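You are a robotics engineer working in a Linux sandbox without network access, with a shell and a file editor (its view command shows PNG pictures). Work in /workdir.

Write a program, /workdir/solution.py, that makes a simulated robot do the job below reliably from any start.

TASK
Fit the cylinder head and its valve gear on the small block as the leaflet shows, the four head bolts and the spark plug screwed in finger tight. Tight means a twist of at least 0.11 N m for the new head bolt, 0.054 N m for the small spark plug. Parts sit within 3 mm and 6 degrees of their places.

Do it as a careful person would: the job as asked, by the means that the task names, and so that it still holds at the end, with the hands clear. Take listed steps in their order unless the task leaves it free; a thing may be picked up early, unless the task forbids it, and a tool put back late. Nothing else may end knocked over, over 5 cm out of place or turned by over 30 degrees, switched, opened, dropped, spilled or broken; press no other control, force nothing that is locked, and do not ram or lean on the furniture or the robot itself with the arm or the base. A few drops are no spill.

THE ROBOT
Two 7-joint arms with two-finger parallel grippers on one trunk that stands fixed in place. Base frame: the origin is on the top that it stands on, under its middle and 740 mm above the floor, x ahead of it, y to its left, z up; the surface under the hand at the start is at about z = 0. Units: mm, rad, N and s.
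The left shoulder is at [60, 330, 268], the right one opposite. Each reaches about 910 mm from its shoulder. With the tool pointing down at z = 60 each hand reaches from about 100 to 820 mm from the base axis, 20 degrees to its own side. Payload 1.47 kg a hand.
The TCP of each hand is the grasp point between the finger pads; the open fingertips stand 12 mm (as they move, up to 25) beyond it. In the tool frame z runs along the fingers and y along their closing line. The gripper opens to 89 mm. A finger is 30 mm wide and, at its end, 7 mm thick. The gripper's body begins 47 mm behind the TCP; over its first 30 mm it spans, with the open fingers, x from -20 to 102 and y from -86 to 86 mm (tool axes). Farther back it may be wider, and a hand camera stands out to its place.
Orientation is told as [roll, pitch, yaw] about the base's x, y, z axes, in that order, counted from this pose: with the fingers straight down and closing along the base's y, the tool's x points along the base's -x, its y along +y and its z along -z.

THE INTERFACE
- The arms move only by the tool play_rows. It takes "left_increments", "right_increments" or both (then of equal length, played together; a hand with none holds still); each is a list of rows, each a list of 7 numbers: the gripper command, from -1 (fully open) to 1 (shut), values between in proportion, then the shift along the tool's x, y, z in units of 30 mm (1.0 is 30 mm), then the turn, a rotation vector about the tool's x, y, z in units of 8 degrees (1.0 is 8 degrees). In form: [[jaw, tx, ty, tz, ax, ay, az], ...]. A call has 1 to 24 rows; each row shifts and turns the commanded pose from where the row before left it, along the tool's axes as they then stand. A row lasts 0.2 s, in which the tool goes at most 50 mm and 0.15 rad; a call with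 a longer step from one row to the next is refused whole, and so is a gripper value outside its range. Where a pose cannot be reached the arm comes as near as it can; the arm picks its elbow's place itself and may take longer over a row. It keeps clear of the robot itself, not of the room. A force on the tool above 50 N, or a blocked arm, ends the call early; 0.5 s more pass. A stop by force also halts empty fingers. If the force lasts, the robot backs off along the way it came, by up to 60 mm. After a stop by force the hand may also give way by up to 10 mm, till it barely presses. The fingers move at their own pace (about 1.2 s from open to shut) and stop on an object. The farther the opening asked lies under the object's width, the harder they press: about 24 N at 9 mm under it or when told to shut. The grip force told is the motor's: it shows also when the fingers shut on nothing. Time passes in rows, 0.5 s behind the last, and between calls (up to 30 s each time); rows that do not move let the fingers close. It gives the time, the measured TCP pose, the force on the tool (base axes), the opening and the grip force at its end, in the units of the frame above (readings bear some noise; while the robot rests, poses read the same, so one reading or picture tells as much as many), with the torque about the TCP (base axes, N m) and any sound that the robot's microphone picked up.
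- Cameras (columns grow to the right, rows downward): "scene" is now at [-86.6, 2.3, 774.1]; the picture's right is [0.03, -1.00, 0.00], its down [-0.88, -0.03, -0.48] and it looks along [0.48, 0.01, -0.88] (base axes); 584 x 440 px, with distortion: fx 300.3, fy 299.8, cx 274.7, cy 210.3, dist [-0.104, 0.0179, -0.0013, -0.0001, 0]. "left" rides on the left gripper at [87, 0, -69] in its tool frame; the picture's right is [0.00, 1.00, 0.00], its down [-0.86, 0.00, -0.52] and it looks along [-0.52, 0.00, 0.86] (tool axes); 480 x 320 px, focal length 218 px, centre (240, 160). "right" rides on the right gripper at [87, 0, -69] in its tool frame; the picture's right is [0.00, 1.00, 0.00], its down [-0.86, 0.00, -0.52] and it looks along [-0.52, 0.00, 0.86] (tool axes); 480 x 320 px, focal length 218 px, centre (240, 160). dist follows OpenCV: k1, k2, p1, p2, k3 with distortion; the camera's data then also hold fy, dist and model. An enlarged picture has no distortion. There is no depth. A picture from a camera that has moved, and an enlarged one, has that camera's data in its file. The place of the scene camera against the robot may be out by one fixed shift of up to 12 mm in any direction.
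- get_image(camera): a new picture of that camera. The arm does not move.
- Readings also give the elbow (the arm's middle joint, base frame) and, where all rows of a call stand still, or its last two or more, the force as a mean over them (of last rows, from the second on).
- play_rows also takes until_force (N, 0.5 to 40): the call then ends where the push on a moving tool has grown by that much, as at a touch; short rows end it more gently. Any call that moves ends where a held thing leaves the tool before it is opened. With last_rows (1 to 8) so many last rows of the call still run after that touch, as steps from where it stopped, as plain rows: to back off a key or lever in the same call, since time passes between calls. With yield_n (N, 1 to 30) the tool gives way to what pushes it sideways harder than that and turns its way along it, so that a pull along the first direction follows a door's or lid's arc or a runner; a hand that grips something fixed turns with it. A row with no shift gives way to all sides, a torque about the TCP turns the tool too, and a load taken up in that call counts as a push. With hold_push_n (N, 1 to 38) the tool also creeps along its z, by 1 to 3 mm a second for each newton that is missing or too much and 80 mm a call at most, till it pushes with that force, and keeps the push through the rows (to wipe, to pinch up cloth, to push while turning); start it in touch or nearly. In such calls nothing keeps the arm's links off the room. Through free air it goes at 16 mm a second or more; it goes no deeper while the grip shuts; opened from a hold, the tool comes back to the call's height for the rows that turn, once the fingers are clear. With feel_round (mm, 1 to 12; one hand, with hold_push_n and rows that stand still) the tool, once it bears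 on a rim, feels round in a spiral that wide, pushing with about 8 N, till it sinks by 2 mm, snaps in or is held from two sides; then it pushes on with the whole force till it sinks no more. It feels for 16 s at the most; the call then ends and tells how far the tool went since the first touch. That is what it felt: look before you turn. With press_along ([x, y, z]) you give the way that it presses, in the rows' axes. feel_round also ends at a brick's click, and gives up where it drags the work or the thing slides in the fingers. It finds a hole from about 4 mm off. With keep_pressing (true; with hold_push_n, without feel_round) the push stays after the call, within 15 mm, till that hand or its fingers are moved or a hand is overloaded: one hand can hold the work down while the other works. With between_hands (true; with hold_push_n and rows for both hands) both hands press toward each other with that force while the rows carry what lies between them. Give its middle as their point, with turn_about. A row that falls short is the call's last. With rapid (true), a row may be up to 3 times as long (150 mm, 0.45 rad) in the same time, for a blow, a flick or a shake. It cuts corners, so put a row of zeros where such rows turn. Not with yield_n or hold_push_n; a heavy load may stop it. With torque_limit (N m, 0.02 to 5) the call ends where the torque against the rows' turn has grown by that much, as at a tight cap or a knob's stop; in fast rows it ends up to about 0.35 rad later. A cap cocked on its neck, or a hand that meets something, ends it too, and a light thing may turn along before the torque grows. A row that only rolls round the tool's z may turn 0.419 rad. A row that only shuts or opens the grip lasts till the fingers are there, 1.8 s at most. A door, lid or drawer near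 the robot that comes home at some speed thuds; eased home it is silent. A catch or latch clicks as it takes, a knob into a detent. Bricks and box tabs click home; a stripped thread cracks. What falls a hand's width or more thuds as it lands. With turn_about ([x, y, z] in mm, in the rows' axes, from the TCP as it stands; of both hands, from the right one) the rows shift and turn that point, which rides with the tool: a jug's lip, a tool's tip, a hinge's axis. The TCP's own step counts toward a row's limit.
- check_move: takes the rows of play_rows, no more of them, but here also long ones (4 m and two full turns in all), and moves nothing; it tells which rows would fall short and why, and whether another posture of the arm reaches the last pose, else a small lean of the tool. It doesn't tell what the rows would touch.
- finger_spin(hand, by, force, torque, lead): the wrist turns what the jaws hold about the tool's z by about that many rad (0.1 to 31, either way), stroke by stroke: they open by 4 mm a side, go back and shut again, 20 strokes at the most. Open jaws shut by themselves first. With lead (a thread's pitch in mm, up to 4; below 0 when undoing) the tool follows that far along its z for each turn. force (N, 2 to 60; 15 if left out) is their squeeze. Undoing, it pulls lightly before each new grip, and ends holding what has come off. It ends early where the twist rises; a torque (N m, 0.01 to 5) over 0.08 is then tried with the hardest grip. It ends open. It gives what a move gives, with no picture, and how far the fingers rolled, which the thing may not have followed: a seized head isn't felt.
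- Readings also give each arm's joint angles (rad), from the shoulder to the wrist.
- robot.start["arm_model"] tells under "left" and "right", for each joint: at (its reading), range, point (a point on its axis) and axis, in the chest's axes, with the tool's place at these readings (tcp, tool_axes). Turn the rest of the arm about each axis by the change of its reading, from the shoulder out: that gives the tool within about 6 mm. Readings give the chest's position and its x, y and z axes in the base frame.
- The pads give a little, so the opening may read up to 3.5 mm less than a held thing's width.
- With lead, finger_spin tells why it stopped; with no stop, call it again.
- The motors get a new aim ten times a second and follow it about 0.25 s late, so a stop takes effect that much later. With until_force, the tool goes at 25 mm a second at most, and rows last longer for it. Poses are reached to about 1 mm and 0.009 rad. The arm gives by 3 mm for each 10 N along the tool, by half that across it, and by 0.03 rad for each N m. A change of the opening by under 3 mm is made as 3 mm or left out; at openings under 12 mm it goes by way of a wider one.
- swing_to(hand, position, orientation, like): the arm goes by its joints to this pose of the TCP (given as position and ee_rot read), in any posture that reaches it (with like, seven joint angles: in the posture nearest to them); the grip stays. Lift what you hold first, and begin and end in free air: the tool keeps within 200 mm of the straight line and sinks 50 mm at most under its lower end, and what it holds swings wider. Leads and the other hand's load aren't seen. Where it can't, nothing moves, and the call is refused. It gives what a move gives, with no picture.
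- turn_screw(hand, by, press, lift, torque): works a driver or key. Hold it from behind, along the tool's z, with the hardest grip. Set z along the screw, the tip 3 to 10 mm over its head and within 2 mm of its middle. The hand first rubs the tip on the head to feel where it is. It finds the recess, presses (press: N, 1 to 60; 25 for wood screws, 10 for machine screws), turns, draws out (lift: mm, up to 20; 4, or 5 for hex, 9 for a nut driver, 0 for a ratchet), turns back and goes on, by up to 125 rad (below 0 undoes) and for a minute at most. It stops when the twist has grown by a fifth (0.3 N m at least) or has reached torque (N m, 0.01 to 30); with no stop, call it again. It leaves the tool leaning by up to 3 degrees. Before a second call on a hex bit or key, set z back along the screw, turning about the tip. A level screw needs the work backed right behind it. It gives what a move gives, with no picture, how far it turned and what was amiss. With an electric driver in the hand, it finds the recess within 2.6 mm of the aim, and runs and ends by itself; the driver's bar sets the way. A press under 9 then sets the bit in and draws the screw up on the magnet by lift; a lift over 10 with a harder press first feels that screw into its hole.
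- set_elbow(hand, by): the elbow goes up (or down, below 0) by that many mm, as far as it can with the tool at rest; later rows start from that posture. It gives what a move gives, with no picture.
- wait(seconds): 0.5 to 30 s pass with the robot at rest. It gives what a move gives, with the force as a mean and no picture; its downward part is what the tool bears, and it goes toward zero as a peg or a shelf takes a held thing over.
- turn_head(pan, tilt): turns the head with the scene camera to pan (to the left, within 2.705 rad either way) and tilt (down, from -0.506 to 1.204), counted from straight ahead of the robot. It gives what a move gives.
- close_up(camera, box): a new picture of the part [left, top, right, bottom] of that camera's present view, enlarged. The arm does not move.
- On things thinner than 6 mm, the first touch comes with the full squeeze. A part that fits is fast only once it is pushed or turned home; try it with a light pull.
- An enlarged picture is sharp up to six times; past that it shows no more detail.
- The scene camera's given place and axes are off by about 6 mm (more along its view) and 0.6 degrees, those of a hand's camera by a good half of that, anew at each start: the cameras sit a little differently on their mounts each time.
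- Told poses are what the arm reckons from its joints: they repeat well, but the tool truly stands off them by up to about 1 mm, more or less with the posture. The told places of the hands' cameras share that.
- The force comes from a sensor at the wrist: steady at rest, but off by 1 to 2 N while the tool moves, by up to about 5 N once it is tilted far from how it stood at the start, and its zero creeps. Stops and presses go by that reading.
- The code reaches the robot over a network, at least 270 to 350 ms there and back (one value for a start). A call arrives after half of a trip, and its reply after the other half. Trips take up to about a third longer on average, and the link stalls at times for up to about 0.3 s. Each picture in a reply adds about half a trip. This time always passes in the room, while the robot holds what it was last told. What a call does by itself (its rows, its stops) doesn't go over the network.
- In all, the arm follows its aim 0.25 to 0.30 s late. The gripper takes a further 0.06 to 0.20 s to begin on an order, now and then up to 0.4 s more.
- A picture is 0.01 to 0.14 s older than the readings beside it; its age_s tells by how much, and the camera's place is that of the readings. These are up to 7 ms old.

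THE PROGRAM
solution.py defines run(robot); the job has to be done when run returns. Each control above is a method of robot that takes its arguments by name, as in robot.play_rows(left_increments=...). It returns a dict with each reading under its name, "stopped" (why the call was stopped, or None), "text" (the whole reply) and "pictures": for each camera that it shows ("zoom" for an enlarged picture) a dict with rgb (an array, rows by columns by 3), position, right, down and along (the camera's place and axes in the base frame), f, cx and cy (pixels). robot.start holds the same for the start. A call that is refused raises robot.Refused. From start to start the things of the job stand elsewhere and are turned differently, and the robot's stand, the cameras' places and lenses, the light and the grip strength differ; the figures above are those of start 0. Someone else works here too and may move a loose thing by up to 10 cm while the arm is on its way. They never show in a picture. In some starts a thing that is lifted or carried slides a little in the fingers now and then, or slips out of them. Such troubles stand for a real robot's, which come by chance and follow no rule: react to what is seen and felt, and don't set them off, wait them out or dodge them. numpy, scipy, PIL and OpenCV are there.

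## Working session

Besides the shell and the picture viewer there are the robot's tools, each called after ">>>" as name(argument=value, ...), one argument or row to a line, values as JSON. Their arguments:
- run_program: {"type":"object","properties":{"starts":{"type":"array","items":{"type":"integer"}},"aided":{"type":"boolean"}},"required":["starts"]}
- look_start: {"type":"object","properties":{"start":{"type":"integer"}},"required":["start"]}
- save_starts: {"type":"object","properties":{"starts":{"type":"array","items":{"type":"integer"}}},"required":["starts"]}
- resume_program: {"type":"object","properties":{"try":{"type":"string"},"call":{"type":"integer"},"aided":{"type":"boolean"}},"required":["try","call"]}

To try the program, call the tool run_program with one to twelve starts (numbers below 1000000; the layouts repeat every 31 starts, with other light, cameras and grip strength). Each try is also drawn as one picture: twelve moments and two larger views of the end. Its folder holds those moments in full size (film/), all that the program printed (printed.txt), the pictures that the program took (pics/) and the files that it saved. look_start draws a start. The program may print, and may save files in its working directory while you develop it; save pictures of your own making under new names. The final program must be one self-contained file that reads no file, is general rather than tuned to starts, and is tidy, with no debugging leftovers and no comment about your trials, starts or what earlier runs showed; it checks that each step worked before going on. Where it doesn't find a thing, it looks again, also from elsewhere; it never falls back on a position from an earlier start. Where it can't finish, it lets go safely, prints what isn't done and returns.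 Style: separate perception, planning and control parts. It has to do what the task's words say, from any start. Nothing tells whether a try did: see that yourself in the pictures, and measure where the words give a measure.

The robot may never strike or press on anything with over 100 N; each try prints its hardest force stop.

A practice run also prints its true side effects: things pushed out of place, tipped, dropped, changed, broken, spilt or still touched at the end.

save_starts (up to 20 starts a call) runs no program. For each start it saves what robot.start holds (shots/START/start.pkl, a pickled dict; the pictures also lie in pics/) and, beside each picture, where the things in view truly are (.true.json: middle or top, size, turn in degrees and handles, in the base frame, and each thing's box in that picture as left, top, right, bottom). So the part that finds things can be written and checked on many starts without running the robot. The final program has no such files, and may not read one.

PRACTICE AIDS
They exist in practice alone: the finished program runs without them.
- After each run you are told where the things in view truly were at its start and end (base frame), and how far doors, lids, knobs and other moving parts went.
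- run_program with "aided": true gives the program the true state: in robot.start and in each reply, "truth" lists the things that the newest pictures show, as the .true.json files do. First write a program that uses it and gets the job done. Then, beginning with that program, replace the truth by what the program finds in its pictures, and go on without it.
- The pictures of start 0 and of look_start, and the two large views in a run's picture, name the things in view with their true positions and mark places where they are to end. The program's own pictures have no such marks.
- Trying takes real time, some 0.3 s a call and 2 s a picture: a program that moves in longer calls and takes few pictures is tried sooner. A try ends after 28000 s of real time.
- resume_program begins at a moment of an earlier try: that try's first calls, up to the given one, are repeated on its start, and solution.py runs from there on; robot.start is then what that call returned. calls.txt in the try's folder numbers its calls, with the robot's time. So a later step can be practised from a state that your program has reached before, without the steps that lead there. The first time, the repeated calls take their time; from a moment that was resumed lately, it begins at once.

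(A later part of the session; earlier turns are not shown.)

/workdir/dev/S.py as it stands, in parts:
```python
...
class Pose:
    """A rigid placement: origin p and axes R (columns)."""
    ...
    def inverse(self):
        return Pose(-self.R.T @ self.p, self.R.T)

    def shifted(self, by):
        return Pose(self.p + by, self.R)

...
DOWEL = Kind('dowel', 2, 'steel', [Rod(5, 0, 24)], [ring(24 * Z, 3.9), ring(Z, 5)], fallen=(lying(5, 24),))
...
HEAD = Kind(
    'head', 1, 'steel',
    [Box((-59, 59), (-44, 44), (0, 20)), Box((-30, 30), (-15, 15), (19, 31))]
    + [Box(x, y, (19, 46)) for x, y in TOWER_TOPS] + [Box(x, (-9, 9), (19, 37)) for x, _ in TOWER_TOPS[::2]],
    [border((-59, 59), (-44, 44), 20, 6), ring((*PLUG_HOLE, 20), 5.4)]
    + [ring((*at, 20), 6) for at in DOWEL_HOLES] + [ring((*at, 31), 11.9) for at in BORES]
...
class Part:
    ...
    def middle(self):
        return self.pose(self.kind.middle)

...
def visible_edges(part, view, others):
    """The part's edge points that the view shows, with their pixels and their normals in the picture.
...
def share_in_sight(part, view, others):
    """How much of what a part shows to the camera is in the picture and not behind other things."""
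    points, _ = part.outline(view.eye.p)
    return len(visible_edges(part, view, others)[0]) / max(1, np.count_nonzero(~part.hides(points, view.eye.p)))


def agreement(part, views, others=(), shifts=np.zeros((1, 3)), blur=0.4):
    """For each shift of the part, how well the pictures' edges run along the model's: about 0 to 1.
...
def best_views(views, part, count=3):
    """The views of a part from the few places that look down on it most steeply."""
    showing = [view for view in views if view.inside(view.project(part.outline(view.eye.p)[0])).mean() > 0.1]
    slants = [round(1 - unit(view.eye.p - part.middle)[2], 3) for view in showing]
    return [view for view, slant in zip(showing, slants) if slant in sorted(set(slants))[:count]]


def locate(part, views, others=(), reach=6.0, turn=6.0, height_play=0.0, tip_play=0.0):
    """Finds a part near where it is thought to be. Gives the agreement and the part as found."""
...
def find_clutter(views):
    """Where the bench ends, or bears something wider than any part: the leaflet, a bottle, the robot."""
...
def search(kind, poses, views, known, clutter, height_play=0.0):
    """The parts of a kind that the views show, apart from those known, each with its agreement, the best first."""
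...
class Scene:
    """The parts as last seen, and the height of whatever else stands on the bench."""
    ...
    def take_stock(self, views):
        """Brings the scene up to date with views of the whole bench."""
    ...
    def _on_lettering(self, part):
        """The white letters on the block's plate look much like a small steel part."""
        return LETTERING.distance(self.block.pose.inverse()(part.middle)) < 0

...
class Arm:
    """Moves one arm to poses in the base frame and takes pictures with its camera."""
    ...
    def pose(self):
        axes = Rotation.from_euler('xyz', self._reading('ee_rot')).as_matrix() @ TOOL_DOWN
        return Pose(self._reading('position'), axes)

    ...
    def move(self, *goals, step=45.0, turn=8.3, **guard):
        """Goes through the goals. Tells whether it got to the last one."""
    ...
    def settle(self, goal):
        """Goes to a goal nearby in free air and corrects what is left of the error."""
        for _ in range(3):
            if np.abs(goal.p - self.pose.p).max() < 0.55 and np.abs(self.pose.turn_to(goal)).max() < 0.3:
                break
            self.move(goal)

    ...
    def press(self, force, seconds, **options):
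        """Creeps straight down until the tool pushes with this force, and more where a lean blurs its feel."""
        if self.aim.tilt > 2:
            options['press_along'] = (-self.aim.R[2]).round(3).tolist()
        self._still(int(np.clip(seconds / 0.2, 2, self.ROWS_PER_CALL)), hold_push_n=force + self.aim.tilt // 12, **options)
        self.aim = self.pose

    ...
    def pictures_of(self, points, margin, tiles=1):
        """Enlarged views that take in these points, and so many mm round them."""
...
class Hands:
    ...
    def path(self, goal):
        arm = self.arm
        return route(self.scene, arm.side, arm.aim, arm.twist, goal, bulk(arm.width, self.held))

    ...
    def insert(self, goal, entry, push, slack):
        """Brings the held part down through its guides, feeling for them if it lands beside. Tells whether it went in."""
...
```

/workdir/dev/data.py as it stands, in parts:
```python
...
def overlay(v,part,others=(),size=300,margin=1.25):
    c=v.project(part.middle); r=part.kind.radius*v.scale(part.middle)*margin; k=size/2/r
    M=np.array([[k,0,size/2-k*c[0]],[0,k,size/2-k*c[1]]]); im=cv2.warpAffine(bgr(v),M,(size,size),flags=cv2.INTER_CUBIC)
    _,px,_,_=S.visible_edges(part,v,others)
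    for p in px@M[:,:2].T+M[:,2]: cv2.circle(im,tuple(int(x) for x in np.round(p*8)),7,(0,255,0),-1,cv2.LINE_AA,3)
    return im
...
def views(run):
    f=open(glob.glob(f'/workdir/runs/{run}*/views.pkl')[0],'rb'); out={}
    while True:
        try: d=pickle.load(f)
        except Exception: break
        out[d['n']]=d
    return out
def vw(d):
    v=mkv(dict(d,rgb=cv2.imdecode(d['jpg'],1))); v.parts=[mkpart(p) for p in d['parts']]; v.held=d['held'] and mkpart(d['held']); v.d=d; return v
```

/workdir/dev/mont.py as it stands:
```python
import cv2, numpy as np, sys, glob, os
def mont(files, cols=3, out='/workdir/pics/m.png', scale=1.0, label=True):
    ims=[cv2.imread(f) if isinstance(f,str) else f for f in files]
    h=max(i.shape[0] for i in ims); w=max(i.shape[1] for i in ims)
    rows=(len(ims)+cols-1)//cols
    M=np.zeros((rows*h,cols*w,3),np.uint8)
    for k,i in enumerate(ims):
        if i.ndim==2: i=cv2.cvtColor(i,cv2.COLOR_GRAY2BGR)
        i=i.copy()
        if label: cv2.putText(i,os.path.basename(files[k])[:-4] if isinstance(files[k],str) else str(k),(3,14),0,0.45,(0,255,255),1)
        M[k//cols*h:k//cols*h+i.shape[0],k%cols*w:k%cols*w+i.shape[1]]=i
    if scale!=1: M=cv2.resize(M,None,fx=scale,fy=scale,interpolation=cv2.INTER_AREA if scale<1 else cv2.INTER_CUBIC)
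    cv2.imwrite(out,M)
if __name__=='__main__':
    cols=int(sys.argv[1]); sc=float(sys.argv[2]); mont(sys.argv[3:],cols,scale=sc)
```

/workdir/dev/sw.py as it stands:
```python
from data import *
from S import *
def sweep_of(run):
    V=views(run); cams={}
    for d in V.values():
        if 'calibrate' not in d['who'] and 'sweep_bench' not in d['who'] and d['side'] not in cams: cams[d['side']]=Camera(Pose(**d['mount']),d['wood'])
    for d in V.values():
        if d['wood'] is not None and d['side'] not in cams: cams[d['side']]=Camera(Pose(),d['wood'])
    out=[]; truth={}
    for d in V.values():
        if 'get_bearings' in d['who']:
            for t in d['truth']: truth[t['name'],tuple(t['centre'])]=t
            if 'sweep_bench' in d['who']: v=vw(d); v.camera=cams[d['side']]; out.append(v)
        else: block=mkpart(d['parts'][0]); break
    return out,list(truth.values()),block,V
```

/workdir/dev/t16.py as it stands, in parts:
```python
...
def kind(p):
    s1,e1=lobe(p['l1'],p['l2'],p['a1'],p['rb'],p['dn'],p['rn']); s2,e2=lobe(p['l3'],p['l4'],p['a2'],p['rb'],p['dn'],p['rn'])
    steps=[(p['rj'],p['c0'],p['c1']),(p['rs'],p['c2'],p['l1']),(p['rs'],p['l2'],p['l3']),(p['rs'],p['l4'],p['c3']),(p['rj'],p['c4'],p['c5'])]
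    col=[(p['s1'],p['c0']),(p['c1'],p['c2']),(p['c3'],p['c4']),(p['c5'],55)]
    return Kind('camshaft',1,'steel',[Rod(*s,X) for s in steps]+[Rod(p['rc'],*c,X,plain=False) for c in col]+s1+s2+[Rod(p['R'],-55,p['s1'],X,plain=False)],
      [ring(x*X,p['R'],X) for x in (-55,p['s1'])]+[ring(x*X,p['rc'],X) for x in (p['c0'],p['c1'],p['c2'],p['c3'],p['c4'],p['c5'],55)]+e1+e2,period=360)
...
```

```bash
cd /workdir; cat dev/t36.py; cat dev/ins.py; cat dev/t29.py; cat dev/t13.py; ls runs | tail -50 | tr '\n' ' '
```

```text
from data import *
from S import *
for run in sys.argv[1:]:
    V=views(run); last=None; row=[]
    for n,d in V.items():
        h=[p for p in d['parts'] if p[0]=='head' and p[1][2]>70]
        tr=[t for t in d['truth'] if 'cylinder head' in t['name'] and t['centre'][2]>70]
        if tr: T=np.array(tr[0]['centre'][:2])
        if h and (last is None or np.linalg.norm(h[0][1]-last)>0.05):
            last=h[0][1]; row.append(f"{d['side'][0]}{n}({last[0]-T[0]:.1f},{last[1]-T[1]:.1f})")
    print(run,' '.join(row))
import re,glob,sys,collections
R=collections.defaultdict(list)
for f in sorted(sum((glob.glob(f'/workdir/runs/{b}_start*/log.txt') for b in sys.argv[1:]),[])):
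    kind=None; first=False
    for l in open(f):
        m=re.search(r'way (\w+)',l)
        if m and 'no way' not in l: kind=m[1]; first='SPOT' not in l; ls=[]
        m=re.search(r'lowered left=(\S+)',l)
        if m and first: R[kind].append((float(m[1]),f.split('/')[-2])); first=False
for k,v in R.items():
    a=sorted(v); print(k,len(a),'median',a[len(a)//2][0],'worst',[(x,n.replace('_start','/')) for x,n in a[::-1] if x>2][:14])
from sw import *
import S
def stats(part,views,others):
    F=[];D=[];least=12
    for view in views:
        points,pixels,normals,unhidden=visible_edges(part,view,others)
        if len(points):
            D.append(np.stack([normals[:,0]**2-normals[:,1]**2,2*normals[:,0]*normals[:,1]],1)); F.append(view.sample(view.edge_field(0.4*view.scale(part.middle)),pixels[None])[0]); least=max(least,0.8*unhidden)
    return F,D,least
if __name__=='__main__':
  for run in sys.argv[1:]:
    t=time.time(); vs,truth,block,V=sweep_of(run); cl=find_clutter(vs); known=[block]; out=[]
    for kind in LOOSE_KINDS:
        tr=[np.array(x['centre']) for x in truth if NAMES[kind.name] in x['name']]; new=[]
        for fallen,poses in enumerate((kind.laid_out,kind.fallen)):
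            for s,p in search(kind,poses,vs,known+new,cl):
                ok=any(apart(p.middle,c)<4 for c in tr)
                if s>0.2 or ok: out.append((run,kind.name,fallen,ok,s,p.middle,stats(p,best_views(vs,p),known),(kind.name,p.pose.p,p.pose.R)))
                if not fallen and (ok or (len(tr)<kind.count and s>convincing(kind) and len(new)<kind.count)): new.append(p)
        if len(new)<kind.count: print(run,'MISSING',kind.name,len(new),len(tr))
        known+=new
    pickle.dump(out,open(f'/tmp/cand_{run}.pkl','wb')); print(run,len(out),round(time.time()-t),flush=True)
import sys; sys.path.insert(0,'/workdir/dev')
from data import *
from S import *
import S
def scene_of(s):
    f=f'/tmp/scene{s}.pkl'
    sc=Scene()
    if os.path.exists(f):
        b,l,sc.clutter,sc.relief=pickle.load(open(f,'rb')); sc.block=mkpart(b); sc.loose=[mkpart(x) for x in l]; return sc
    d=calibrated(s); sc.find_block(d['views']); sc.take_stock(d['views'])
    dp=lambda p:(p.kind.name,p.pose.p,p.pose.R)
    pickle.dump((dp(sc.block),[dp(p) for p in sc.loose],sc.clutter,sc.relief),open(f,'wb'))
    for p in sc.loose:
        tr=[np.array(x['centre']) for x in d['truth'] if NAMES[p.kind.name] in x['name']]
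        if len(tr)>=p.kind.count and min(apart(p.middle,c) for c in tr)>3: print('WRONG',p.kind.name,p.middle)
    return sc
last=[0]
def cheap(*stages):
    from heapq import heappop,heappush
    queue, serial = [(0.0, 0, 0, None)], 0
    while queue:
        cost, _, depth, choice = heappop(queue)
        if depth == len(stages): last[0]=cost; return choice
        for extra, option in stages[depth](choice):
            if np.isfinite(extra): serial += 1; heappush(queue, (cost + extra, serial, depth + 1, option))

if __name__=='__main__':
  for s in map(int,sys.argv[1:]):
    t=time.time(); sc=scene_of(s); print('==',s,len(sc.loose),sc.block.pose.p.round(),f'{time.time()-t:.0f}s'); side='left'; row=''
    for step in STEPS:
        for place in step.places:
            for n in range(3):
                t=time.time(); seat=step.seat(sc,place)
                last[0],w=Planner(sc,step,seat,sc.loose_ones(step.kind),{x:8*(x!=side) for x in SIDE_SIGN},[],n).best()
                if w is None: print('NO WAY',step.kind.name); sc.fitted.append(Part(step.kind,seat)); break
                side=w.side; pl=w.place(step,seat); dt=time.time()-t
                if last[0]>60 or w.lean or dt>4: print(f'  {step.kind.name} {side} cost{last[0]:.0f} d{apart(w.part.middle,SHOULDER[side]):.0f} lean{w.lean} hold{holds_of(w.part).index(w.hold)} open{w.opening} pick s{strain(side,w.pick):.0f} c{crowding(sc,w.pick,w.opening,[w.part]):.0f} place s{strain(side,pl):.0f} c{crowding(sc,pl.shifted(2*Z),w.hold.width+6,[w.part]):.0f} t{pl.tilt:.0f}',w.spot and w.spot.p,f'{dt:.1f}s')
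                else: row+=f' {step.kind.name[:3]}{side[0].upper()}{last[0]:.0f}'
                if w.spot: w.part.pose=w.spot; continue
                sc.loose.remove(w.part); sc.fitted.append(Part(step.kind,seat@w.turn)); break
        if step.thread:
            for p in sc.fitted_ones(step.kind): r=screw_grasp(sc,step,p,{x:8*(x!=side) for x in SIDE_SIGN}); row+=f' T{r and r[0][0]}{last[0]:.0f}'
    print(row,flush=True)
021_start2 021_start3 021_start4 021_start5 021_start6 021_start7 021_start9 022_start1 022_start2 022_start3 022_start4 022_start5 022_start6 022_start7 022_start9 023_start5 024_start0 024_start1 024_start10 024_start11 024_start12 024_start13 024_start14 024_start17 024_start18 024_start6 024_start7 024_start8 025_start0 025_start1 025_start10 025_start11 025_start12 025_start6 025_start7 025_start8 026_start1 026_start10 026_start14 026_start15 026_start16 026_start18 026_start19 026_start20 026_start3 026_start7 026_start8 026_start9 027_start10 028_start7 
```

```bash
cd /workdir/dev; python3 t36.py 026_start10 025_start10 024_start10 026_start1 026_start14 026_start15 026_start16 026_start19 026_start3 026_start8 026_start9 2>&1 | cut -c1-420; python3 ins.py 024 025 026
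```

```text
026_start10 r92(0.5,-1.2) r93(0.1,0.6) r99(0.0,0.5) r106(0.2,0.6) r114(0.0,1.0) r122(0.0,1.2) r140(0.0,2.0) r148(-0.1,1.8) l202(0.1,1.2) r270(-0.1,1.8) l338(0.1,1.2) r406(-0.1,1.8)
Traceback (most recent call last):
  File "/workdir/dev/t36.py", line 4, in <module>
    V=views(run); last=None; row=[]
  File "/workdir/dev/data.py", line 53, in views
    f=open(glob.glob(f'/workdir/runs/{run}*/views.pkl')[0],'rb'); out={}
           ~~~~~~~~~~~~~~~~~~~~~~~~~~~~~~~~~~~~~~~~~~~~^^^
IndexError: list index out of range
dowel 46 median -0.2 worst []
gasket 22 median 0.2 worst []
head 20 median -0.5 worst []
spring 40 median -0.5 worst []
tappet 43 median 0.3 worst [(37.7, '026/7'), (16.5, '026/10'), (13.0, '024/0'), (10.9, '024/10'), (9.6, '026/10'), (8.2, '024/10'), (7.6, '026/10'), (5.2, '026/10'), (4.0, '024/10')]
camshaft 26 median 0.8 worst [(2.3, '026/3')]
cap 37 median -0.3 worst [(5.0, '026/9'), (3.8, '024/13')]
washer 81 median -0.3 worst [(6.2, '026/19'), (4.1, '026/19'), (3.1, '024/11')]
bolt 72 median -0.8 worst [(6.9, '026/14'), (6.7, '026/14'), (4.2, '026/14'), (3.7, '026/14')]
plug 18 median -0.3 worst []
```

```bash
cd /workdir/dev; python3 t36.py 026_start1/ 026_start14 026_start15 026_start16 026_start19 026_start3 026_start8 026_start9 2>&1 | cut -c1-520; df -h /workdir | tail -1; grep -n -A28 "way tappet" ../runs/026_start10/log.txt | head -60 | cut -c1-200
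```

```text
Traceback (most recent call last):
  File "/workdir/dev/t36.py", line 4, in <module>
    V=views(run); last=None; row=[]
  File "/workdir/dev/data.py", line 53, in views
    f=open(glob.glob(f'/workdir/runs/{run}*/views.pkl')[0],'rb'); out={}
           ~~~~~~~~~~~~~~~~~~~~~~~~~~~~~~~~~~~~~~~~~~~~^^^
IndexError: list index out of range
/dev/vda        252G  6.0G   76G   8% /
59: 295   433  652 way tappet right lean0 hold0 tw-5 open34 g[-4.  2. 33.] crowd0 seat tilt0
60- 298   438  653   confirmed #108 [ 560.5 -567.2    8.2] true[-0.5 -0.8 -0.2] t0
61- 304   446  656   gripped #109 tappet [ 560.2 -567.7    8.2] w21.1 F[ 0.  -0.2  0. ] true[ 0.8 -0.3  0.8] t0
62- 306   448  658   lifted #110 tappet [ 559.5 -567.4   37.9] w21.1 F[ 0.1 -0.1  0. ] true[ 0.5 -0.6  0.1] t0
63- 308   454  662   entry #111 tappet [ 335.  -204.6  127.2] w21.1 F[ 0.2  0.  -0.1] true[-0.   0.6  0.8] t0
64- 311   461  691   lowered left=7.6 aside[ 0.6 -0.7]
65- 312   463  713    play_rows r ['hold_push_n', 'feel_round'] at[ 335. -209.  139.] STOP=stopped in row 9 (right hand): it sank and bears again, or is held from two sides; the commanded pose is now 
66- 313   466  727   lowered left=0.6 aside[ 0.  -0.2]
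67- 320   471  746   placed #114 tappet off[-0.1  0.1  0. ] roll0.0 true[-0.  -1.1 -0.1] t0 ok
68- 324   479  752   examined #115 tappet [ 206.2 -488.7    8.2] true[-0.2 -1.3 -0.2] t0
69- 325   482  756    set_elbow r [] at[ 178. -460.  164.] STOP=None | right hand out of reach, approached as far as the arm can: row 1
70: 327   482  757 way tappet right lean0 hold0 tw2 open34 g[ 4. -4. 33.] crowd0 seat tilt0
71- 330   487  758    set_elbow r [] at[ 209. -492.   63.] STOP=None | right hand out of reach, approached as far as the arm can: row 1
72- 331   487  759   confirmed #116 [ 206.2 -488.7    8.2] true[-0.2 -1.3 -0.2] t0
73- 336   494  762   gripped #117 tappet [ 206.1 -488.8    8.3] w22.1 F[ 0.1 -0.1  0. ] true[ 0.9 -0.2 -0.3] t0
74- 338   496  763   lifted #118 tappet [ 206.2 -488.3   38.4] w22.1 F[ 0.2  0.  -0.2] true[ 0.8 -0.7 -0.4] t0
75- 340   501  766   entry #119 tappet [ 334.7 -231.4  129.3] w22.1 F[ 0.  -0.1 -0.1] true[ 0.3  0.4 -0.3] t0
76- 344   512  816   lowered left=5.2 aside[0.3 0.2]
77- 351   517  825   placed #122 tappet off[-4.9 -0.1  4.2] roll0.0 true[ 0.1 -4.1  4.6] t25 AGAIN
78- 355   552  918   examined #123 tappet [ 334.9 -227.2  114.4] true[ 0.1 -3.8  4.6] t25
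79: 357   552  982 way tappet right lean0 hold0 tw70 open34 g[ 0.  0. 33.] crowd6 SPOT[240.  40.   0.]
80- 360   586  983   confirmed #124 [ 334.9 -227.2  114.4] true[ 0.1 -3.8  4.6] t25
81- 365   593  990   gripped #125 tappet [ 334.5 -227.3  114.4] w22.1 F[0.5 0.1 0.2] true[ 0.5 -3.7  4.6] t24
82- 367   595  996   lifted #126 tappet [ 334.4 -227.3  144.2] w22.1 F[ 0.2  0.  -0.5] true[ 0.6 -3.7  4.8] t24
83- 369   599  999   entry #127 tappet [238.8  40.7  16.4] w22.1 F[ 0.1  0.2 -0.6] true[-0.8 -3.7  4.6] t24
84- 371   603 1001   lowered left=-0.8 aside[ 0.7 -0.1]
85- 383   615 1009 SEEK tappet [240.  40.   8.] True [array([239.,  31.,   8.])]
86- 383   615 1009 SETBACK the tappet is not where it was
87- 387   622 1012   examined #133 tappet [239.   30.2   8.2] true[-0.  -0.2 -0.2] t0
88: 389   622 1015 way tappet right lean0 hold0 tw-4 open34 g[ 2.  4. 33.] crowd0 seat tilt0
89- 392   628 1017   confirmed #134 [239.   30.2   8.2] true[-0.  -0.2 -0.2] t0
90- 397   635 1019   gripped #135 tappet [238.7  30.4   8.3] w21.8 F[ 0.2  0.2 -0.2] true[-0.7 -0.4 -0.3] t0
91- 399   637 1020   lifted #136 tappet [238.   30.3  38.2] w21.8 F[ 0.4  0.2 -0.6] true[ 0.  -0.3 -0.2] t0
92- 401   642 1023   entry #137 tappet [ 335.6 -230.9  129.1] w21.8 F[ 0.1  0.1 -0.4] true[ 0.4 -0.1 -0.1] t0
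93- 406   652 1051   lowered left=9.6 aside[1.4 0.3]
94- 407   655 1071    play_rows r ['hold_push_n', 'feel_round'] at[ 335. -226.  142.] STOP=stopped in row 10 (right hand): it sank and bears again, or is held from two sides; the commanded pose is now
95- 409   659 1095   lowered left=2.1 aside[0.5 0.9]
96- 416   665 1101   placed #140 tappet off[-5.3  0.5  6.8] roll0.0 true[ 0.5 -5.3  0. ] t18 AGAIN
97- 420   677 1113   examined #141 tappet [ 335.3 -228.8  117. ] true[ 0.7 -3.2  0. ] t18
98: 422   677 1123 way tappet right lean0 hold0 tw69 open34 g[ 3.  4. 33.] crowd0 seat tilt0
99- 425   689 1124   confirmed #142 [ 335.5 -228.3  120.4] true[ 0.5 -3.7 -3.4] t18
100- 429   696 1131   gripped #143 tappet [ 335.4 -228.3  120.4] w21.1 F[0.4 0.  0. ] true[-0.4 -3.7 -3.4] t18
101- 431   698 1136   lifted #144 tappet [ 335.3 -228.   149.9] w21.1 F[ 0.5  0.2 -0.4] true[-0.3 -4.  -2.9] t18
102- 433   700 1139   entry #145 tappet [ 335.5 -231.7  130. ] w21.1 F[-0.2  0.2  2. ] true[-0.5 -3.3 -3. ] t17
103- 437   706 1169   lowered left=16.5 aside[0.7 0.3]
104- 438   714 1202    play_rows r ['hold_push_n', 'feel_round'] at[ 335. -229.  144.] STOP=stopped in row 10 (right hand): it sank and bears again, or is held from two sides; the commanded pose is no
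105- 439   716 1214   lowered left=5.1 aside[ 0.5 -1.9]
106- 446   722 1224   placed #148 tappet off[6.4 0.4 0. ] roll0.0 true[-0.4  3.5  6.9] t18 AGAIN
107- 462   750 1252 SEEK tappet [ 335. -239.  110.] False []
108- 462   750 1252 SETBACK the tappet is not where it was
109- 597   860 1327 SURVEY missing [('tappet', 1)]
110- 671   942 1368 SURVEY missing [('tappet', 1)]
111- 806  1063 1431 SURVEY missing [('tappet', 1)]
112- 880  1143 1470 SURVEY missing [('tappet', 1)]
113- 880  1143 1470 DEFEAT no tappet is in sight
114- 882  1160 1473 END ['fit a tappet', 'fit a camshaft', 'fit a cap', 'fit a cap', 'fit a washer', 'fit a washer', 'fit a washer', 'fit a washer', 'fit a bolt', 'fit a bolt', 'fit a bolt', 'fit a bo
```

```bash
cd /workdir/dev; ls ../runs/026_start14/ ../runs/026_start10 | head -20; ls ../runs/*/views.pkl; python3 t36.py 026_start14 026_start15 026_start16 026_start19 026_start3 026_start8 026_start9 2>&1 | cut -c1-520
cat > /tmp/v.py <<'E'
import sys; sys.path.insert(0,'/workdir/dev')
from data import *
from S import *
V=views('026_start10')
for n in range(88,124): d=V[n]; print(n,d['who'][:3],np.round(d['told']['p']),round(d['f']),round(Pose(**d['hand']).yaw))
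ims=[]
for n in (91,105,113,121):
    v=vw(V[n]); h=[p for p in v.parts if p.kind is HEAD][0]
    ims.append(overlay(v,h,[p for p in v.parts if p is not h],size=600,margin=1.0))
cv2.imwrite('/workdir/pics/m.png',np.vstack([np.hstack(ims[:2]),np.hstack(ims[2:])]))
E
python3 /tmp/v.py
```

```text
../runs/026_start10:
calls.txt
film
film.png
log.txt
pics
printed.txt
solution.py
views.pkl

../runs/026_start14/:
calls.txt
film
film.png
log.txt
pics
printed.txt
solution.py
views.pkl
../runs/022_start1/views.pkl
../runs/022_start2/views.pkl
../runs/022_start3/views.pkl
../runs/022_start4/views.pkl
../runs/022_start5/views.pkl
../runs/022_start6/views.pkl
../runs/022_start7/views.pkl
../runs/022_start9/views.pkl
../runs/024_start0/views.pkl
../runs/024_start1/views.pkl
../runs/024_start10/views.pkl
../runs/024_start11/views.pkl
../runs/024_start12/views.pkl
../runs/024_start13/views.pkl
../runs/024_start14/views.pkl
../runs/024_start17/views.pkl
../runs/024_start18/views.pkl
../runs/024_start6/views.pkl
../runs/024_start7/views.pkl
../runs/024_start8/views.pkl
../runs/026_start1/views.pkl
../runs/026_start10/views.pkl
../runs/026_start14/views.pkl
../runs/026_start15/views.pkl
../runs/026_start16/views.pkl
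../runs/026_start18/views.pkl
../runs/026_start19/views.pkl
../runs/026_start20/views.pkl
../runs/026_start3/views.pkl
../runs/026_start7/views.pkl
../runs/026_start8/views.pkl
../runs/026_start9/views.pkl
026_start14 l180(-0.1,-1.1) l181(0.6,-0.5) l187(0.6,-0.4) r188(-0.1,-0.4) r194(-0.2,-0.1) r202(-0.2,-0.1) r210(-0.3,0.1) l211(0.4,0.0) l226(0.7,-0.1) l241(0.6,-0.3) l250(0.6,-0.5) l257(0.7,-0.6) l264(0.9,-0.4) r265(0.2,-0.4) r271(0.2,-0.2) r278(-0.0,-0.0) r285(-0.2,0.0) r292(-0.2,-0.0) r299(-0.3,-0.1) r306(-0.2,-0.1)
026_start15 r92(0.1,1.5) r93(0.1,0.3) r99(0.2,0.4) r106(0.2,0.5) r114(0.2,0.0) l115(-0.6,0.2) l122(-0.6,0.1) l153(-0.5,0.3) l168(-0.6,0.3) l177(-0.6,0.4) l184(-0.5,0.5) l191(-0.4,0.5) r192(0.4,0.3) r198(0.5,0.3) r205(0.7,0.2) r212(0.5,0.2) r219(0.4,0.6) r226(0.3,0.5) r233(0.2,0.7) r240(0.1,0.7)
026_start16 l92(1.0,-1.9) l93(-0.3,-0.2) l99(-0.3,-0.3) r100(1.2,0.3) r106(1.2,0.6) r122(1.2,0.3) l123(-0.2,-0.3) l138(0.1,-0.3) l153(-0.0,-0.3) l162(-0.1,-0.5) l169(-0.1,-0.6) l176(0.0,-0.4) r177(1.4,0.2) r183(1.6,0.3) r198(1.3,0.1) r205(1.4,0.3) r212(1.4,0.5) r219(1.6,0.6) r226(1.4,0.5) r245(1.5,0.5)
026_start19 r92(-0.8,-0.2) r93(-0.9,-0.4) r106(-1.0,-0.2) r114(-0.9,-0.1) l123(-1.1,-1.2) l168(-0.8,-1.4) l183(-1.0,-1.8) l192(-1.1,-1.7) r199(-0.9,-0.5) r205(-0.9,-0.3) r212(-0.6,-0.3) r219(-0.4,-0.3) l226(-0.7,-1.4) l232(-0.9,-1.6) l239(-0.8,-1.9) r240(-0.6,-0.8) r246(-0.7,-0.4) r253(-0.9,-0.2) r260(-0.9,-0.2) r271(-1.1,-0.4)
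026_start3 r92(-0.2,-0.2) r93(-0.9,-0.1) r99(-0.8,-0.1) r106(-0.8,-0.1) r114(-0.6,-0.0) r122(-0.7,-0.2) l123(0.9,-0.7) l138(1.2,0.0) l160(1.3,-0.3) l175(1.3,-0.6) l184(1.2,-0.7) l191(1.3,-0.7) l198(1.3,-0.4) l205(1.5,-0.6) l212(1.4,-0.4) l219(1.6,-0.7) l226(1.5,-0.6) l233(1.0,-0.5) l240(0.9,-0.9) l247(1.1,-0.8) l254(0.9,-0.8) r255(-0.6,-0.2) r261(-0.3,-0.1) r272(-0.6,0.1)
026_start8 l92(0.2,0.1) l93(0.6,0.8) l99(0.8,0.5) r100(-0.3,-0.8) r114(-0.3,-0.6) r122(-0.3,-0.9) l123(0.7,0.4) l138(1.0,0.4) l153(1.0,0.3) l162(0.8,0.2) l176(1.1,0.3) r177(0.0,-1.0) r183(0.2,-0.8) r190(0.1,-0.6) r197(-0.1,-0.5) r204(-0.2,-0.4) r211(-0.5,-0.5) r218(-0.4,-0.4) r229(-0.6,-0.2)
026_start9 l92(0.2,0.2) l93(0.7,0.4) l99(0.7,0.2) l106(0.6,0.1) r115(-0.4,-0.4) r129(-0.5,-0.3) r145(-0.6,-0.3) l152(0.4,0.2) l160(0.5,0.0) l169(0.7,-0.0) r171(-0.3,-0.5) r177(-0.6,-0.3) r184(-0.4,-0.3) r191(-0.2,-0.3) r198(-0.3,-0.1) r205(-0.4,0.1) r212(-0.5,0.1) r219(-0.4,0.1) r226(-0.3,0.2) r237(-0.4,0.2)
88 ['_held', '_rise', 'take'] [157.   1. 146.] 323 -113
89 ['_held', '<lambda>', 'seat'] [ 336. -305.  225.] 323 90
90 ['watch_load', '_watch', 'seat'] [ 336. -305.  226.] 312 90
91 ['_held', '<lambda>', 'insert'] [ 336. -305.  211.] 323 90
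92 ['look_at', 'look_over', 'inspect'] [ 335. -260.  318.] 465 90
93 ['look_at', 'examine', 'prepare'] [ 194. -209.  237.] 1292 -15
94 ['confirm', 'fill', 'do'] [ 149. -196.  142.] 1246 -15
95 ['_held', '_rise', 'take'] [ 149. -197.  111.] 1126 -15
96 ['_held', '_rise', 'take'] [ 149. -198.  142.] 1126 -15
97 ['_held', '<lambda>', 'insert'] [ 336. -296.  229.] 1126 91
98 ['look_at', 'look_over', 'inspect'] [ 335. -258.  318.] 465 90
99 ['look_over', 'inspect', 'seat'] [ 335. -258.  318.] 1292 90
100 ['look_at', 'examine', 'prepare'] [ 225. -165.  288.] 1292 -105
101 ['confirm', 'fill', 'do'] [ 225. -164.  104.] 1090 -105
102 ['_held', '_rise', 'take'] [ 224. -164.   74.] 1090 -105
103 ['_held', '_rise', 'take'] [ 224. -164.  104.] 1090 -105
104 ['_held', '<lambda>', 'insert'] [ 336. -340.  191.] 1090 90
105 ['look_at', 'look_over', 'inspect'] [ 334. -257.  317.] 465 90
106 ['look_over', 'inspect', 'seat'] [ 334. -257.  317.] 1292 90
107 ['look_at', 'examine', 'prepare'] [ 593. -586.  200.] 1163 150
108 ['confirm', 'fill', 'do'] [ 630. -608.  133.] 1126 150
109 ['_held', '_rise', 'take'] [ 631. -609.  103.] 1026 150
110 ['_held', '_rise', 'take'] [ 630. -609.  132.] 1026 150
111 ['_held', '<lambda>', 'insert'] [ 335. -122.  222.] 1026 -90
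112 ['look_over', 'inspect', 'seat'] [ 334. -122.  236.] 1026 -90
113 ['look_at', 'look_over', 'inspect'] [ 334. -178.  318.] 465 -90
114 ['look_over', 'inspect', 'seat'] [ 334. -178.  318.] 1292 -90
115 ['look_at', 'examine', 'prepare'] [ 238. -521.  234.] 1292 135
116 ['confirm', 'fill', 'do'] [ 270. -553.  132.] 1163 135
117 ['_held', '_rise', 'take'] [ 271. -553.  103.] 1057 135
118 ['_held', '_rise', 'take'] [ 271. -553.  133.] 1057 135
119 ['_held', '<lambda>', 'insert'] [ 334. -140.  224.] 1057 -90
120 ['look_over', 'inspect', 'seat'] [ 334. -140.  241.] 1090 -90
121 ['look_at', 'look_over', 'inspect'] [ 335. -177.  318.] 465 -90
122 ['look_over', 'inspect', 'seat'] [ 335. -177.  318.] 1292 -90
123 ['look_at', 'examine', 'prepare'] [ 335. -196.  269.] 969 -90Traceback (most recent call last):
  File "/tmp/v.py", line 8, in <module>
    v=vw(V[n]); h=[p for p in v.parts if p.kind is HEAD][0]
                  ~~~~~~~~~~~~~~~~~~~~~~~~~~~~~~~~~~~~~~^^^
IndexError: list index out of range
```

```bash
cd /workdir; cat > dev/x_exp.py <<'E'


np.set_printoptions(precision=2,suppress=True,linewidth=200)
def run(robot):
    rd=dict(robot.start); out=open('log.txt','w')
    say=lambda *a:print(*a,file=out,flush=True)
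    arm=Arm(robot,'right',rd); arm.jaw=1.0; base=arm.aim; say('base',base.p)
    top=base.shifted(-2*Z)
    def truth():
        arm.pictures_of(np.array([arm.pose((0,0,25))]),25)
        return [(t['name'][:3],np.array(t['centre'])-(335,-233,0),t['tilt']) for t in rd.get('truth',[]) if ('tappet' in t['name'] or 'spring' in t['name']) and abs(t['centre'][1]+234)<8]
    st=lambda:f"{(arm.pose.p-base.p)} F{np.array(rd['right_force'])}"
    say(truth())
    for dx,dy in [(0,-1.5),(0,-.7),(0,0),(1,-1.5),(-1,-1.5),(-1,-.7),(1,-.5),(0,-2.3),(0,.3),(1.6,-1.5),(-1.6,-1.5),(0,.8),(0,-3),(0,1.5),(0,-4)]:
        a=top.shifted([dx,dy,0]); arm.move(a); arm.settle(a)
        ok=arm.move(a.shifted(-11*Z),step=0.7,until_force=2.5); s1=st()
        if not ok: arm.press(3,1.6)
        say((dx,dy),'free' if ok else 'STOP',s1,'->',st(),truth())
        arm.move(Pose((*arm.aim.p[:2],a.p[2]),a.R),step=5)
E
python3 dev/data.py dev/x_exp.py
```

```text
(no output)
```

>>> resume_program(
  try="026_start10",
  call=340,
  aided=true,
)

```text
start 10: the program ran to its end; ended at 645 s after 96 calls; force stops 0; side effects: ch tappet1 is still touched; picture: runs/029_start10/film.png
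truly, at the start (base frame, mm): head dowel middle [445.0, -204.0, 12.0], turned -122.0 degrees; head dowel middle [472.0, -652.0, 12.0], turned 51.0 degrees; head gasket middle [431.0, 5.0, 15.0], turned -80.0 degrees; small cylinder head middle [123.0, -80.0, 23.0], turned 67.0 degrees; valve spring middle [197.0, -269.0, 11.0], turned -85.0 degrees; bucket tappet middle [560.0, -568.0, 8.0], turned -76.0 degrees; valve spring middle [238.0, -222.0, 11.0], turned 124.0 degrees; short camshaft middle [218.0, 208.0, 17.0], turned -117.0 degrees; camshaft cap middle [428.0, -138.0, 7.0], turned -151.0 degrees; camshaft cap middle [570.0, 122.0, 7.0], turned -8.0 degrees; head washer middle [430.0, -361.0, 16.0], turned -98.0 degrees; head washer middle [424.0, -403.0, 16.0], turned -98.0 degrees; head washer middle [418.0, -445.0, 16.0], turned -98.0 degrees; head washer middle [413.0, -486.0, 16.0], turned -98.0 degrees; new head bolt middle [498.0, -358.0, 49.0], turned -91.0 degrees; new head bolt middle [496.0, -406.0, 49.0], turned -74.0 degrees
truly, at the end (base frame, mm): head dowel middle [370.0, -175.0, 80.0], turned -34.0 degrees; head dowel middle [300.0, -244.0, 80.0], turned 124.0 degrees; head gasket middle [335.0, -219.0, 81.0], turned -90.0 degrees; small cylinder head middle [334.0, -219.0, 105.0], turned -90.0 degrees; valve spring middle [334.0, -234.0, 105.0], turned 115.0 degrees; bucket tappet middle [334.0, -206.0, 110.0], turned 46.0 degrees; bucket tappet middle [334.0, -236.0, 127.0], turned -178.0 degrees; short camshaft middle [218.0, 208.0, 17.0], turned -117.0 degrees; camshaft cap middle [428.0, -138.0, 7.0], turned -151.0 degrees; camshaft cap middle [570.0, 122.0, 7.0], turned -8.0 degrees; head washer middle [430.0, -361.0, 16.0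], turned -98.0 degrees; head washer middle [424.0, -403.0, 16.0], turned -98.0 degrees; new head bolt middle [498.0, -358.0, 49.0], turned -91.0 degrees; new head bolt middle [496.0, -406.0, 49.0], turned -74.0 degrees; new head bolt middle [495.0, -454.0, 49.0], turned -57.0 degrees; small spark plug middle [322.0, -525.0, 43.0], turned -67.0 degrees
```

```bash
cd /workdir; cat runs/029*/log.txt | sed 's/array//g' | cut -c1-220
```

```text
base [ 334.4 -227.   154. ]
[('val', ([  0.,   0., 105.]), 0), ('buc', ([  0.,   2., 129.]), 0)]
(0, -1.5) STOP [ 0.4 -1.2 -8. ] F[ 0.5 -0.1  0.2] -> [  0.7  -1.4 -15.3] F[1.  1.1 3.8] [('val', ([  0.,   0., 105.]), 0), ('buc', ([  0.,   1., 114.]), 0)]
(0, -0.7) STOP [-0.3 -0.4 -5.4] F[ 0.1 -0.2  0.2] -> [-0.1 -0.2 -6. ] F[0.6 0.1 2.5] [('val', ([  0.,   0., 105.]), 1), ('buc', ([ -1.,   1., 123.]), 4)]
(0, 0) STOP [ 0.  -0.3 -6.8] F[ 0.3 -0.2  0.1] -> [ 0.5 -0.3 -9.5] F[ 1.2 -1.6  0.2] [('val', ([  0.,   0., 105.]), 0), ('buc', ([  0.,   1., 120.]), 4)]
(1, -1.5) STOP [ 0.6 -1.6 -8.8] F[0.2 0.1 0. ] -> [  1.1  -1.3 -15.3] F[-2.2 -0.9  5.3] [('val', ([  0.,   0., 105.]), 0), ('buc', ([  0.,   0., 114.]), 4)]
(-1, -1.5) STOP [-0.5 -1.8 -8.1] F[0.7 0.6 0.1] -> [-0.3 -1.  -8.6] F[ 2.3 -0.4  3.1] [('val', ([ -1.,   0., 105.]), 0), ('buc', ([ -1.,   0., 120.]), 4)]
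(-1, -0.7) STOP [ -0.8  -1.2 -12.5] F[ 0.9 -0.2 -0.2] -> [ -0.7  -1.3 -15.3] F[ 2.3 -1.7  1.9] [('val', ([ -1.,   0., 105.]), 0), ('buc', ([ -1.,   0., 114.]), 4)]
(1, -0.5) STOP [ 1.2 -0.8 -5.2] F[0.  0.3 0.3] -> [ 1.2 -0.3 -5.4] F[-0.1  0.   2.6] [('val', ([ -1.,   0., 105.]), 2), ('buc', ([  1.,   1., 124.]), 5)]
(0, -2.3) STOP [ 0.4 -2.2 -4.8] F[0.2 0.  0. ] -> [ 0.3 -2.5 -5.8] F[-0.5  0.1  3.7] [('val', ([ -1.,   0., 105.]), 2), ('buc', ([  0.,  -1., 124.]), 1)]
(0, 0.3) STOP [ 0.3  0.1 -5.8] F[-0.1  0.   0. ] -> [ 0.3  0.1 -6.1] F[-0.4  0.6  4.5] [('val', ([ -1.,  -1., 105.]), 2), ('buc', ([  0.,   2., 123.]), 3)]
(1.6, -1.5) STOP [ 1.8 -1.8 -5.7] F[0.2 0.  0.1] -> [ 1.5 -1.2 -5.7] F[0.1 0.2 2.2] [('val', ([ -2.,   0., 105.]), 2), ('buc', ([  1.,   1., 124.]), 3)]
(-1.6, -1.5) STOP [ -0.9  -1.6 -10.6] F[ 1.3  0.  -0.2] -> [ -0.9  -1.4 -15.2] F[ 1.5 -2.   4. ] [('val', ([ -1.,  -1., 105.]), 0), ('buc', ([ -1.,   0., 114.]), 3)]
(0, 0.8) STOP [ 0.4  0.7 -6.1] F[ 0.1 -0.1  0.2] -> [ 0.4  0.7 -6.3] F[-0.5  0.9  4.1] [('val', ([ -1.,  -1., 105.]), 1), ('buc', ([  0.,   2., 123.]), 4)]
(0, -3) STOP [-0.5 -3.2 -8.5] F[0.1 0.2 0.2] -> [-0.2 -2.9 -8.8] F[-1.  -0.1  2.5] [('val', ([ -1.,  -1., 105.]), 0), ('buc', ([ -1.,  -1., 121.]), 5)]
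(0, 1.5) STOP [-0.4  1.7 -6.6] F[0.3 0.1 0.2] -> [ 0.3  1.7 -6.8] F[-1.1  0.7  4.1] [('val', ([ -1.,  -1., 105.]), 0), ('buc', ([  0.,   3., 123.]), 6)]
(0, -4) STOP [ 0.1 -4.6 -4.7] F[0.1 0.1 0.1] -> [ 0.  -3.9 -5.3] F[0.7 0.3 3. ] [('val', ([ -1.,   0., 105.]), 3), ('buc', ([ -1.,  -2., 125.]), 4)]
```

```bash
cd /workdir/dev; cat > /tmp/v.py <<'E'
import sys; sys.path.insert(0,'/workdir/dev')
from sw import *
vs,truth,block,V=sweep_of('026_start20'); cl=find_clutter(vs)
print(block.pose.p,[(t['name'],t['centre']) for t in truth if 'dowel' in t['name']])
sc=Scene(); sc.block=block; sc.take_stock(vs)
print([(p.kind.name,p.middle.round()) for p in sc.loose])
known=[p for p in sc.parts if p.kind is not DOWEL]
for poses in (DOWEL.laid_out,DOWEL.fallen):
    r=search(DOWEL,poses,vs,known,cl)
    for s,p in r[:5]: print(round(s,2),p.middle.round(),sc._on_lettering(p),block.pose.inverse()(p.middle).round())
    print()
ims=[]
for s,p in search(DOWEL,DOWEL.laid_out,vs,known,cl)[:3]:
    ims.append(np.hstack([overlay(v,p,known,size=260,margin=2.2) for v in (best_views(vs,p)*3)[:3]]))
cv2.imwrite('/workdir/pics/m.png',np.vstack(ims))
E
python3 /tmp/v.py; head -40 ../runs/026_start20/log.txt | cut -c1-200
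```

```text
[ 334.7  -120.34    0.  ] [('head dowel', [486.0, -55.0, 12.0]), ('head dowel', [240.0, -170.0, 12.0])]
[('head', array([188., 147.,  23.])), ('gasket', array([350., 120.,  15.])), ('camshaft', array([262., 288.,  26.])), ('cap', array([546., 221.,   7.])), ('tappet', array([ 392., -467.,    8.])), ('tappet', array([ 174., -146.,    8.])), ('spring', array([ 504., -141.,   11.])), ('spring', array([ 432., -110.,   11.])), ('washer', array([ 432., -277.,   16.])), ('washer', array([ 420., -317.,   16.])), ('washer', array([ 407., -357.,   16.])), ('washer', array([ 395., -397.,   16.])), ('bolt', array([ 499., -214.,   48.])), ('bolt', array([ 499., -357.,   48.])), ('bolt', array([ 499., -262.,   48.])), ('bolt', array([ 499., -309.,   48.])), ('plug', array([ 281., -410.,   43.])), ('dowel', array([ 241., -170.,   12.])), ('dowel', array([487., -55.,  12.]))]
0.74 [ 241. -170.   12.] False [ 50. -94.  12.]
0.45 [487. -55.  12.] False [-65. 152.  12.]
0.34 [ 281. -139.   20.] True [ 18. -53.  20.]
0.32 [ 278. -106.   20.] True [-14. -57.  20.]
0.09 [ 278. -173.   20.] False [ 53. -56.  20.]

0.46 [ 281. -120.   13.] True [ -0. -54.  13.]
0.33 [ -40. -773.    5.] False [ 652. -375.    5.]
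0.2 [ 278. -161.   13.] False [ 41. -56.  13.]
0.14 [330. -55.  13.] False [-66.  -5.  13.]
0.08 [302. -48.  13.] False [-72. -32.  13.]

 117   136  416 bearings [('right', array([ 334.7, -120.3,    0. ]), -89.9), ('left', array([ 334.9, -119.6,    0. ]), -90.1)] missing []
 124   184  431   examined #61 dowel [ 239.9 -170.4   12. ] true[0.1 0.4 0. ] t0
 125   186  432    set_elbow r [] at[ 188. -186.  100.] STOP=None | right hand out of reach, approached as far as the arm can: row 1
 127   186  433 way dowel right lean0 hold0 tw-27 open22 g[ 0.  0. 39.] crowd0 seat tilt0
 130   191  434    set_elbow r [] at[ 240. -171.   69.] STOP=None | right hand out of reach, approached as far as the arm can: row 1
 131   191  435   confirmed #62 [ 239.9 -170.4   12. ] true[0.1 0.4 0. ] t0
 136   198  437   gripped #63 dowel [ 240.  -170.7   12. ] w10.0 F[-0.1  0.2 -0.2] true?
 138   200  439   lifted #64 dowel [ 239.7 -169.9   42.2] w10.0 F[-0.3  0.  -0.5] true[ 0.3 -0.1 -0.2] t0
 140   203  440   entry #65 dowel [370.3 -75.7  95.8] w10.0 F[-0.2  0.1 -0.4] true[-0.3 -0.3  0.2] t0
 143   210  443   lowered left=-0.4 aside[0.5 0.9]
 150   215  446   placed #68 dowel off[-0.1  0.4  0. ] roll0.0 true[0.  0.2 0. ] t0 ok
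 154   223  464   examined #69 dowel [ 280.5 -116.4   20. ] true?
 156   223  471 way dowel right lean0 hold0 tw-46 open22 g[-11.   0.  39.] crowd123 seat tilt0
 159   232  472   confirmed #70 [ 280.5 -116.4   20. ] true?
 166   243  475 SETBACK the fingers missed the dowel
 173   247  480 SEEK dowel [ 281. -116.   20.] True [array([ 224., -261.,    5.])]
 183   278  539 SEEK dowel [ 224. -261.    5.] True [array([  70., -257.,    5.])]
 183   278  539 SETBACK the dowel is not where it was
 185   288  541 SETBACK no way to take the dowel
 185   288  541 SETBACK no way to take the dowel
 185   288  541 SETBACK no way to take the dowel
 185   288  541 SETBACK no way to take the dowel
 185   288  541 SETBACK no way to take the dowel
 185   288  541 SETBACK no way to take the dowel
 185   288  541 SETBACK no way to take the dowel
 185   288  541 SETBACK no way to take the dowel
 185   288  541 DEFEAT the dowel could not be fitted
 185   288  541 END ['fit a dowel', 'fit a gasket', 'fit a head', 'fit a spring', 'fit a spring', 'fit a tappet', 'fit a tappet', 'fit a camshaft', 'fit a cap', 'fit a cap', 'fit a washer', 'fit a was
```

View /workdir/pics/m.png

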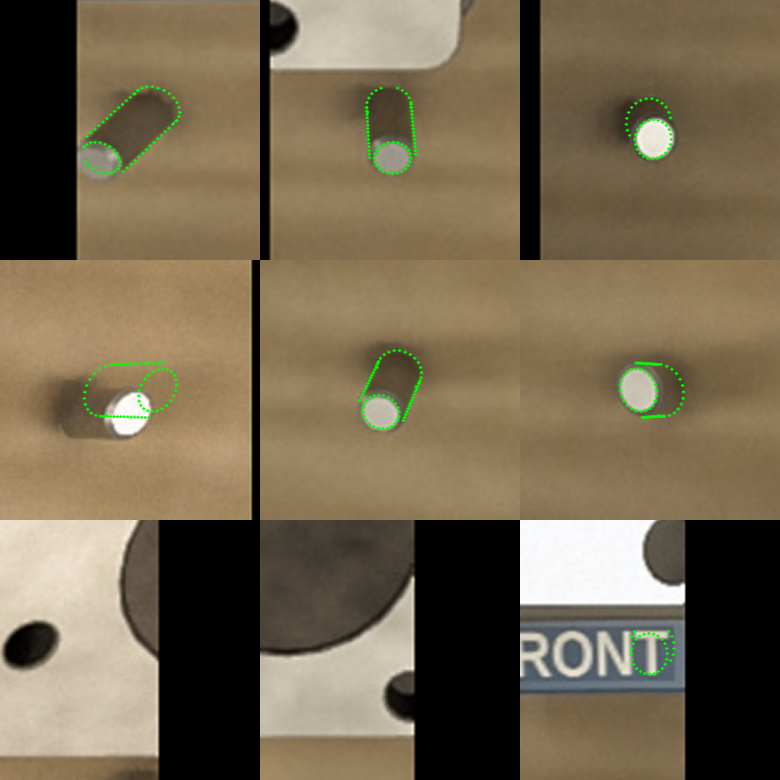

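```bash
cd /workdir/dev; cat > /tmp/v.py <<'E'
import sys; sys.path.insert(0,'/workdir/dev')
from sw import *
V=views('026_start20')
for n in range(69,max(V)+1): d=V[n]; print(n,d['who'][:3],np.round(d['told']['p']),round(d['f']),[np.round(p[1]) for p in d['parts'] if p[0]=='dowel'])
ims=[]
for n in range(69,max(V)+1):
    v=vw(V[n]); ps=[p for p in v.parts if p.kind is DOWEL and p.pose.p[2]<50]
    if ps and 'seek' not in V[n]['who']: ims.append(overlay(v,ps[0],[],size=300,margin=2.5)); print(n,agreement(ps[0],[v]),locate(ps[0],[v],[],8)[0])
cv2.imwrite('/workdir/pics/m.png',np.hstack(ims))
E
python3 /tmp/v.py
```

```text
69 ['look_at', 'examine', 'prepare'] [294. -86. 214.] 1292 [array([370., -75.,  68.]), array([ 281., -122.,    8.])]
70 ['confirm', 'fill', 'do'] [ 356. -117.  146.] 1292 [array([370., -75.,  68.]), array([ 281., -116.,    8.])]
71 ['overview', 'seek', 'recover'] [369. -30. 340.] 758 [array([370., -75.,  68.])]
72 ['overview', 'seek', 'recover'] [369. -30. 340.] 758 [array([370., -75.,  68.])]
73 ['overview', 'seek', 'recover'] [369. -30. 340.] 758 [array([370., -75.,  68.])]
74 ['overview', 'seek', 'recover'] [369. -30. 340.] 758 [array([370., -75.,  68.])]
75 ['look_at', 'examine', 'prepare'] [ 208. -288.  157.] 918 [array([370., -75.,  68.]), array([ 217., -271.,    5.])]
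76 ['overview', 'seek', 'examine'] [ 338. -212.  340.] 758 [array([370., -75.,  68.])]
77 ['overview', 'seek', 'examine'] [ 338. -212.  340.] 758 [array([370., -75.,  68.])]
78 ['overview', 'seek', 'examine'] [ 338. -212.  340.] 758 [array([370., -75.,  68.])]
79 ['overview', 'seek', 'examine'] [ 338. -212.  340.] 758 [array([370., -75.,  68.])]
69 [0.19] 0.6451218562966515
70 [0.01] 0.05074258537672057
75 [-0.01] 0.043940898054146124
```

View /workdir/pics/m.png

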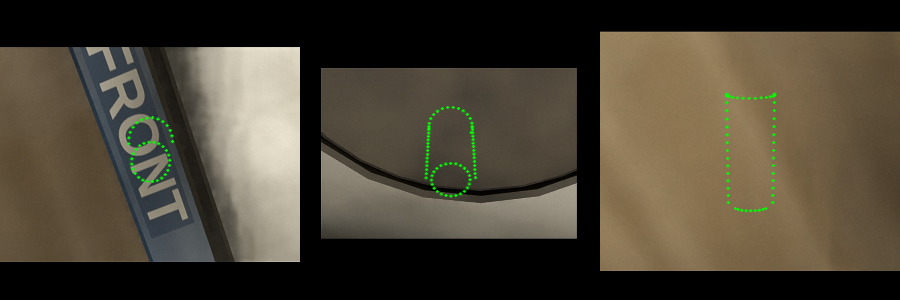

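```bash
cd /workdir/dev; cat > /tmp/v.py <<'E'
import sys; sys.path.insert(0,'/workdir/dev')
from sw import *
vs0,truth,block,V=sweep_of('026_start20'); cl=find_clutter(vs0)
ims=[]
for r in (range(71,75),range(76,80)):
    vs=[vw(V[n]) for n in r]; known=vs[0].parts
    for s,p in search(DOWEL,DOWEL.laid_out+DOWEL.fallen,vs,known,cl)[:3]:
        near=best_views(vs,p); print(round(s,2),p.middle.round(),p.on_side,[round(share_in_sight(p,v,known),2) for v in near],[visible_edges(p,v,known)[3] for v in near])
        ims.append(overlay(near[0],p,known,size=300,margin=4))
cv2.imwrite('/workdir/pics/m.png',np.vstack([np.hstack(ims[:3]),np.hstack(ims[3:])]))
E
python3 /tmp/v.py
```

```text
0.96 [ 141. -166.   12.] False [np.float64(0.27)] [19]
0.62 [289. -37.  20.] False [np.float64(0.75)] [52]
0.53 [ 221. -251.    5.] True [np.float64(0.41)] [28]
0.47 [  69. -257.    5.] True [np.float64(0.29)] [20]
0.36 [ 270. -453.   12.] False [np.float64(0.54)] [37]
0.33 [ 315. -319.    5.] True [np.float64(1.0)] [51]
```

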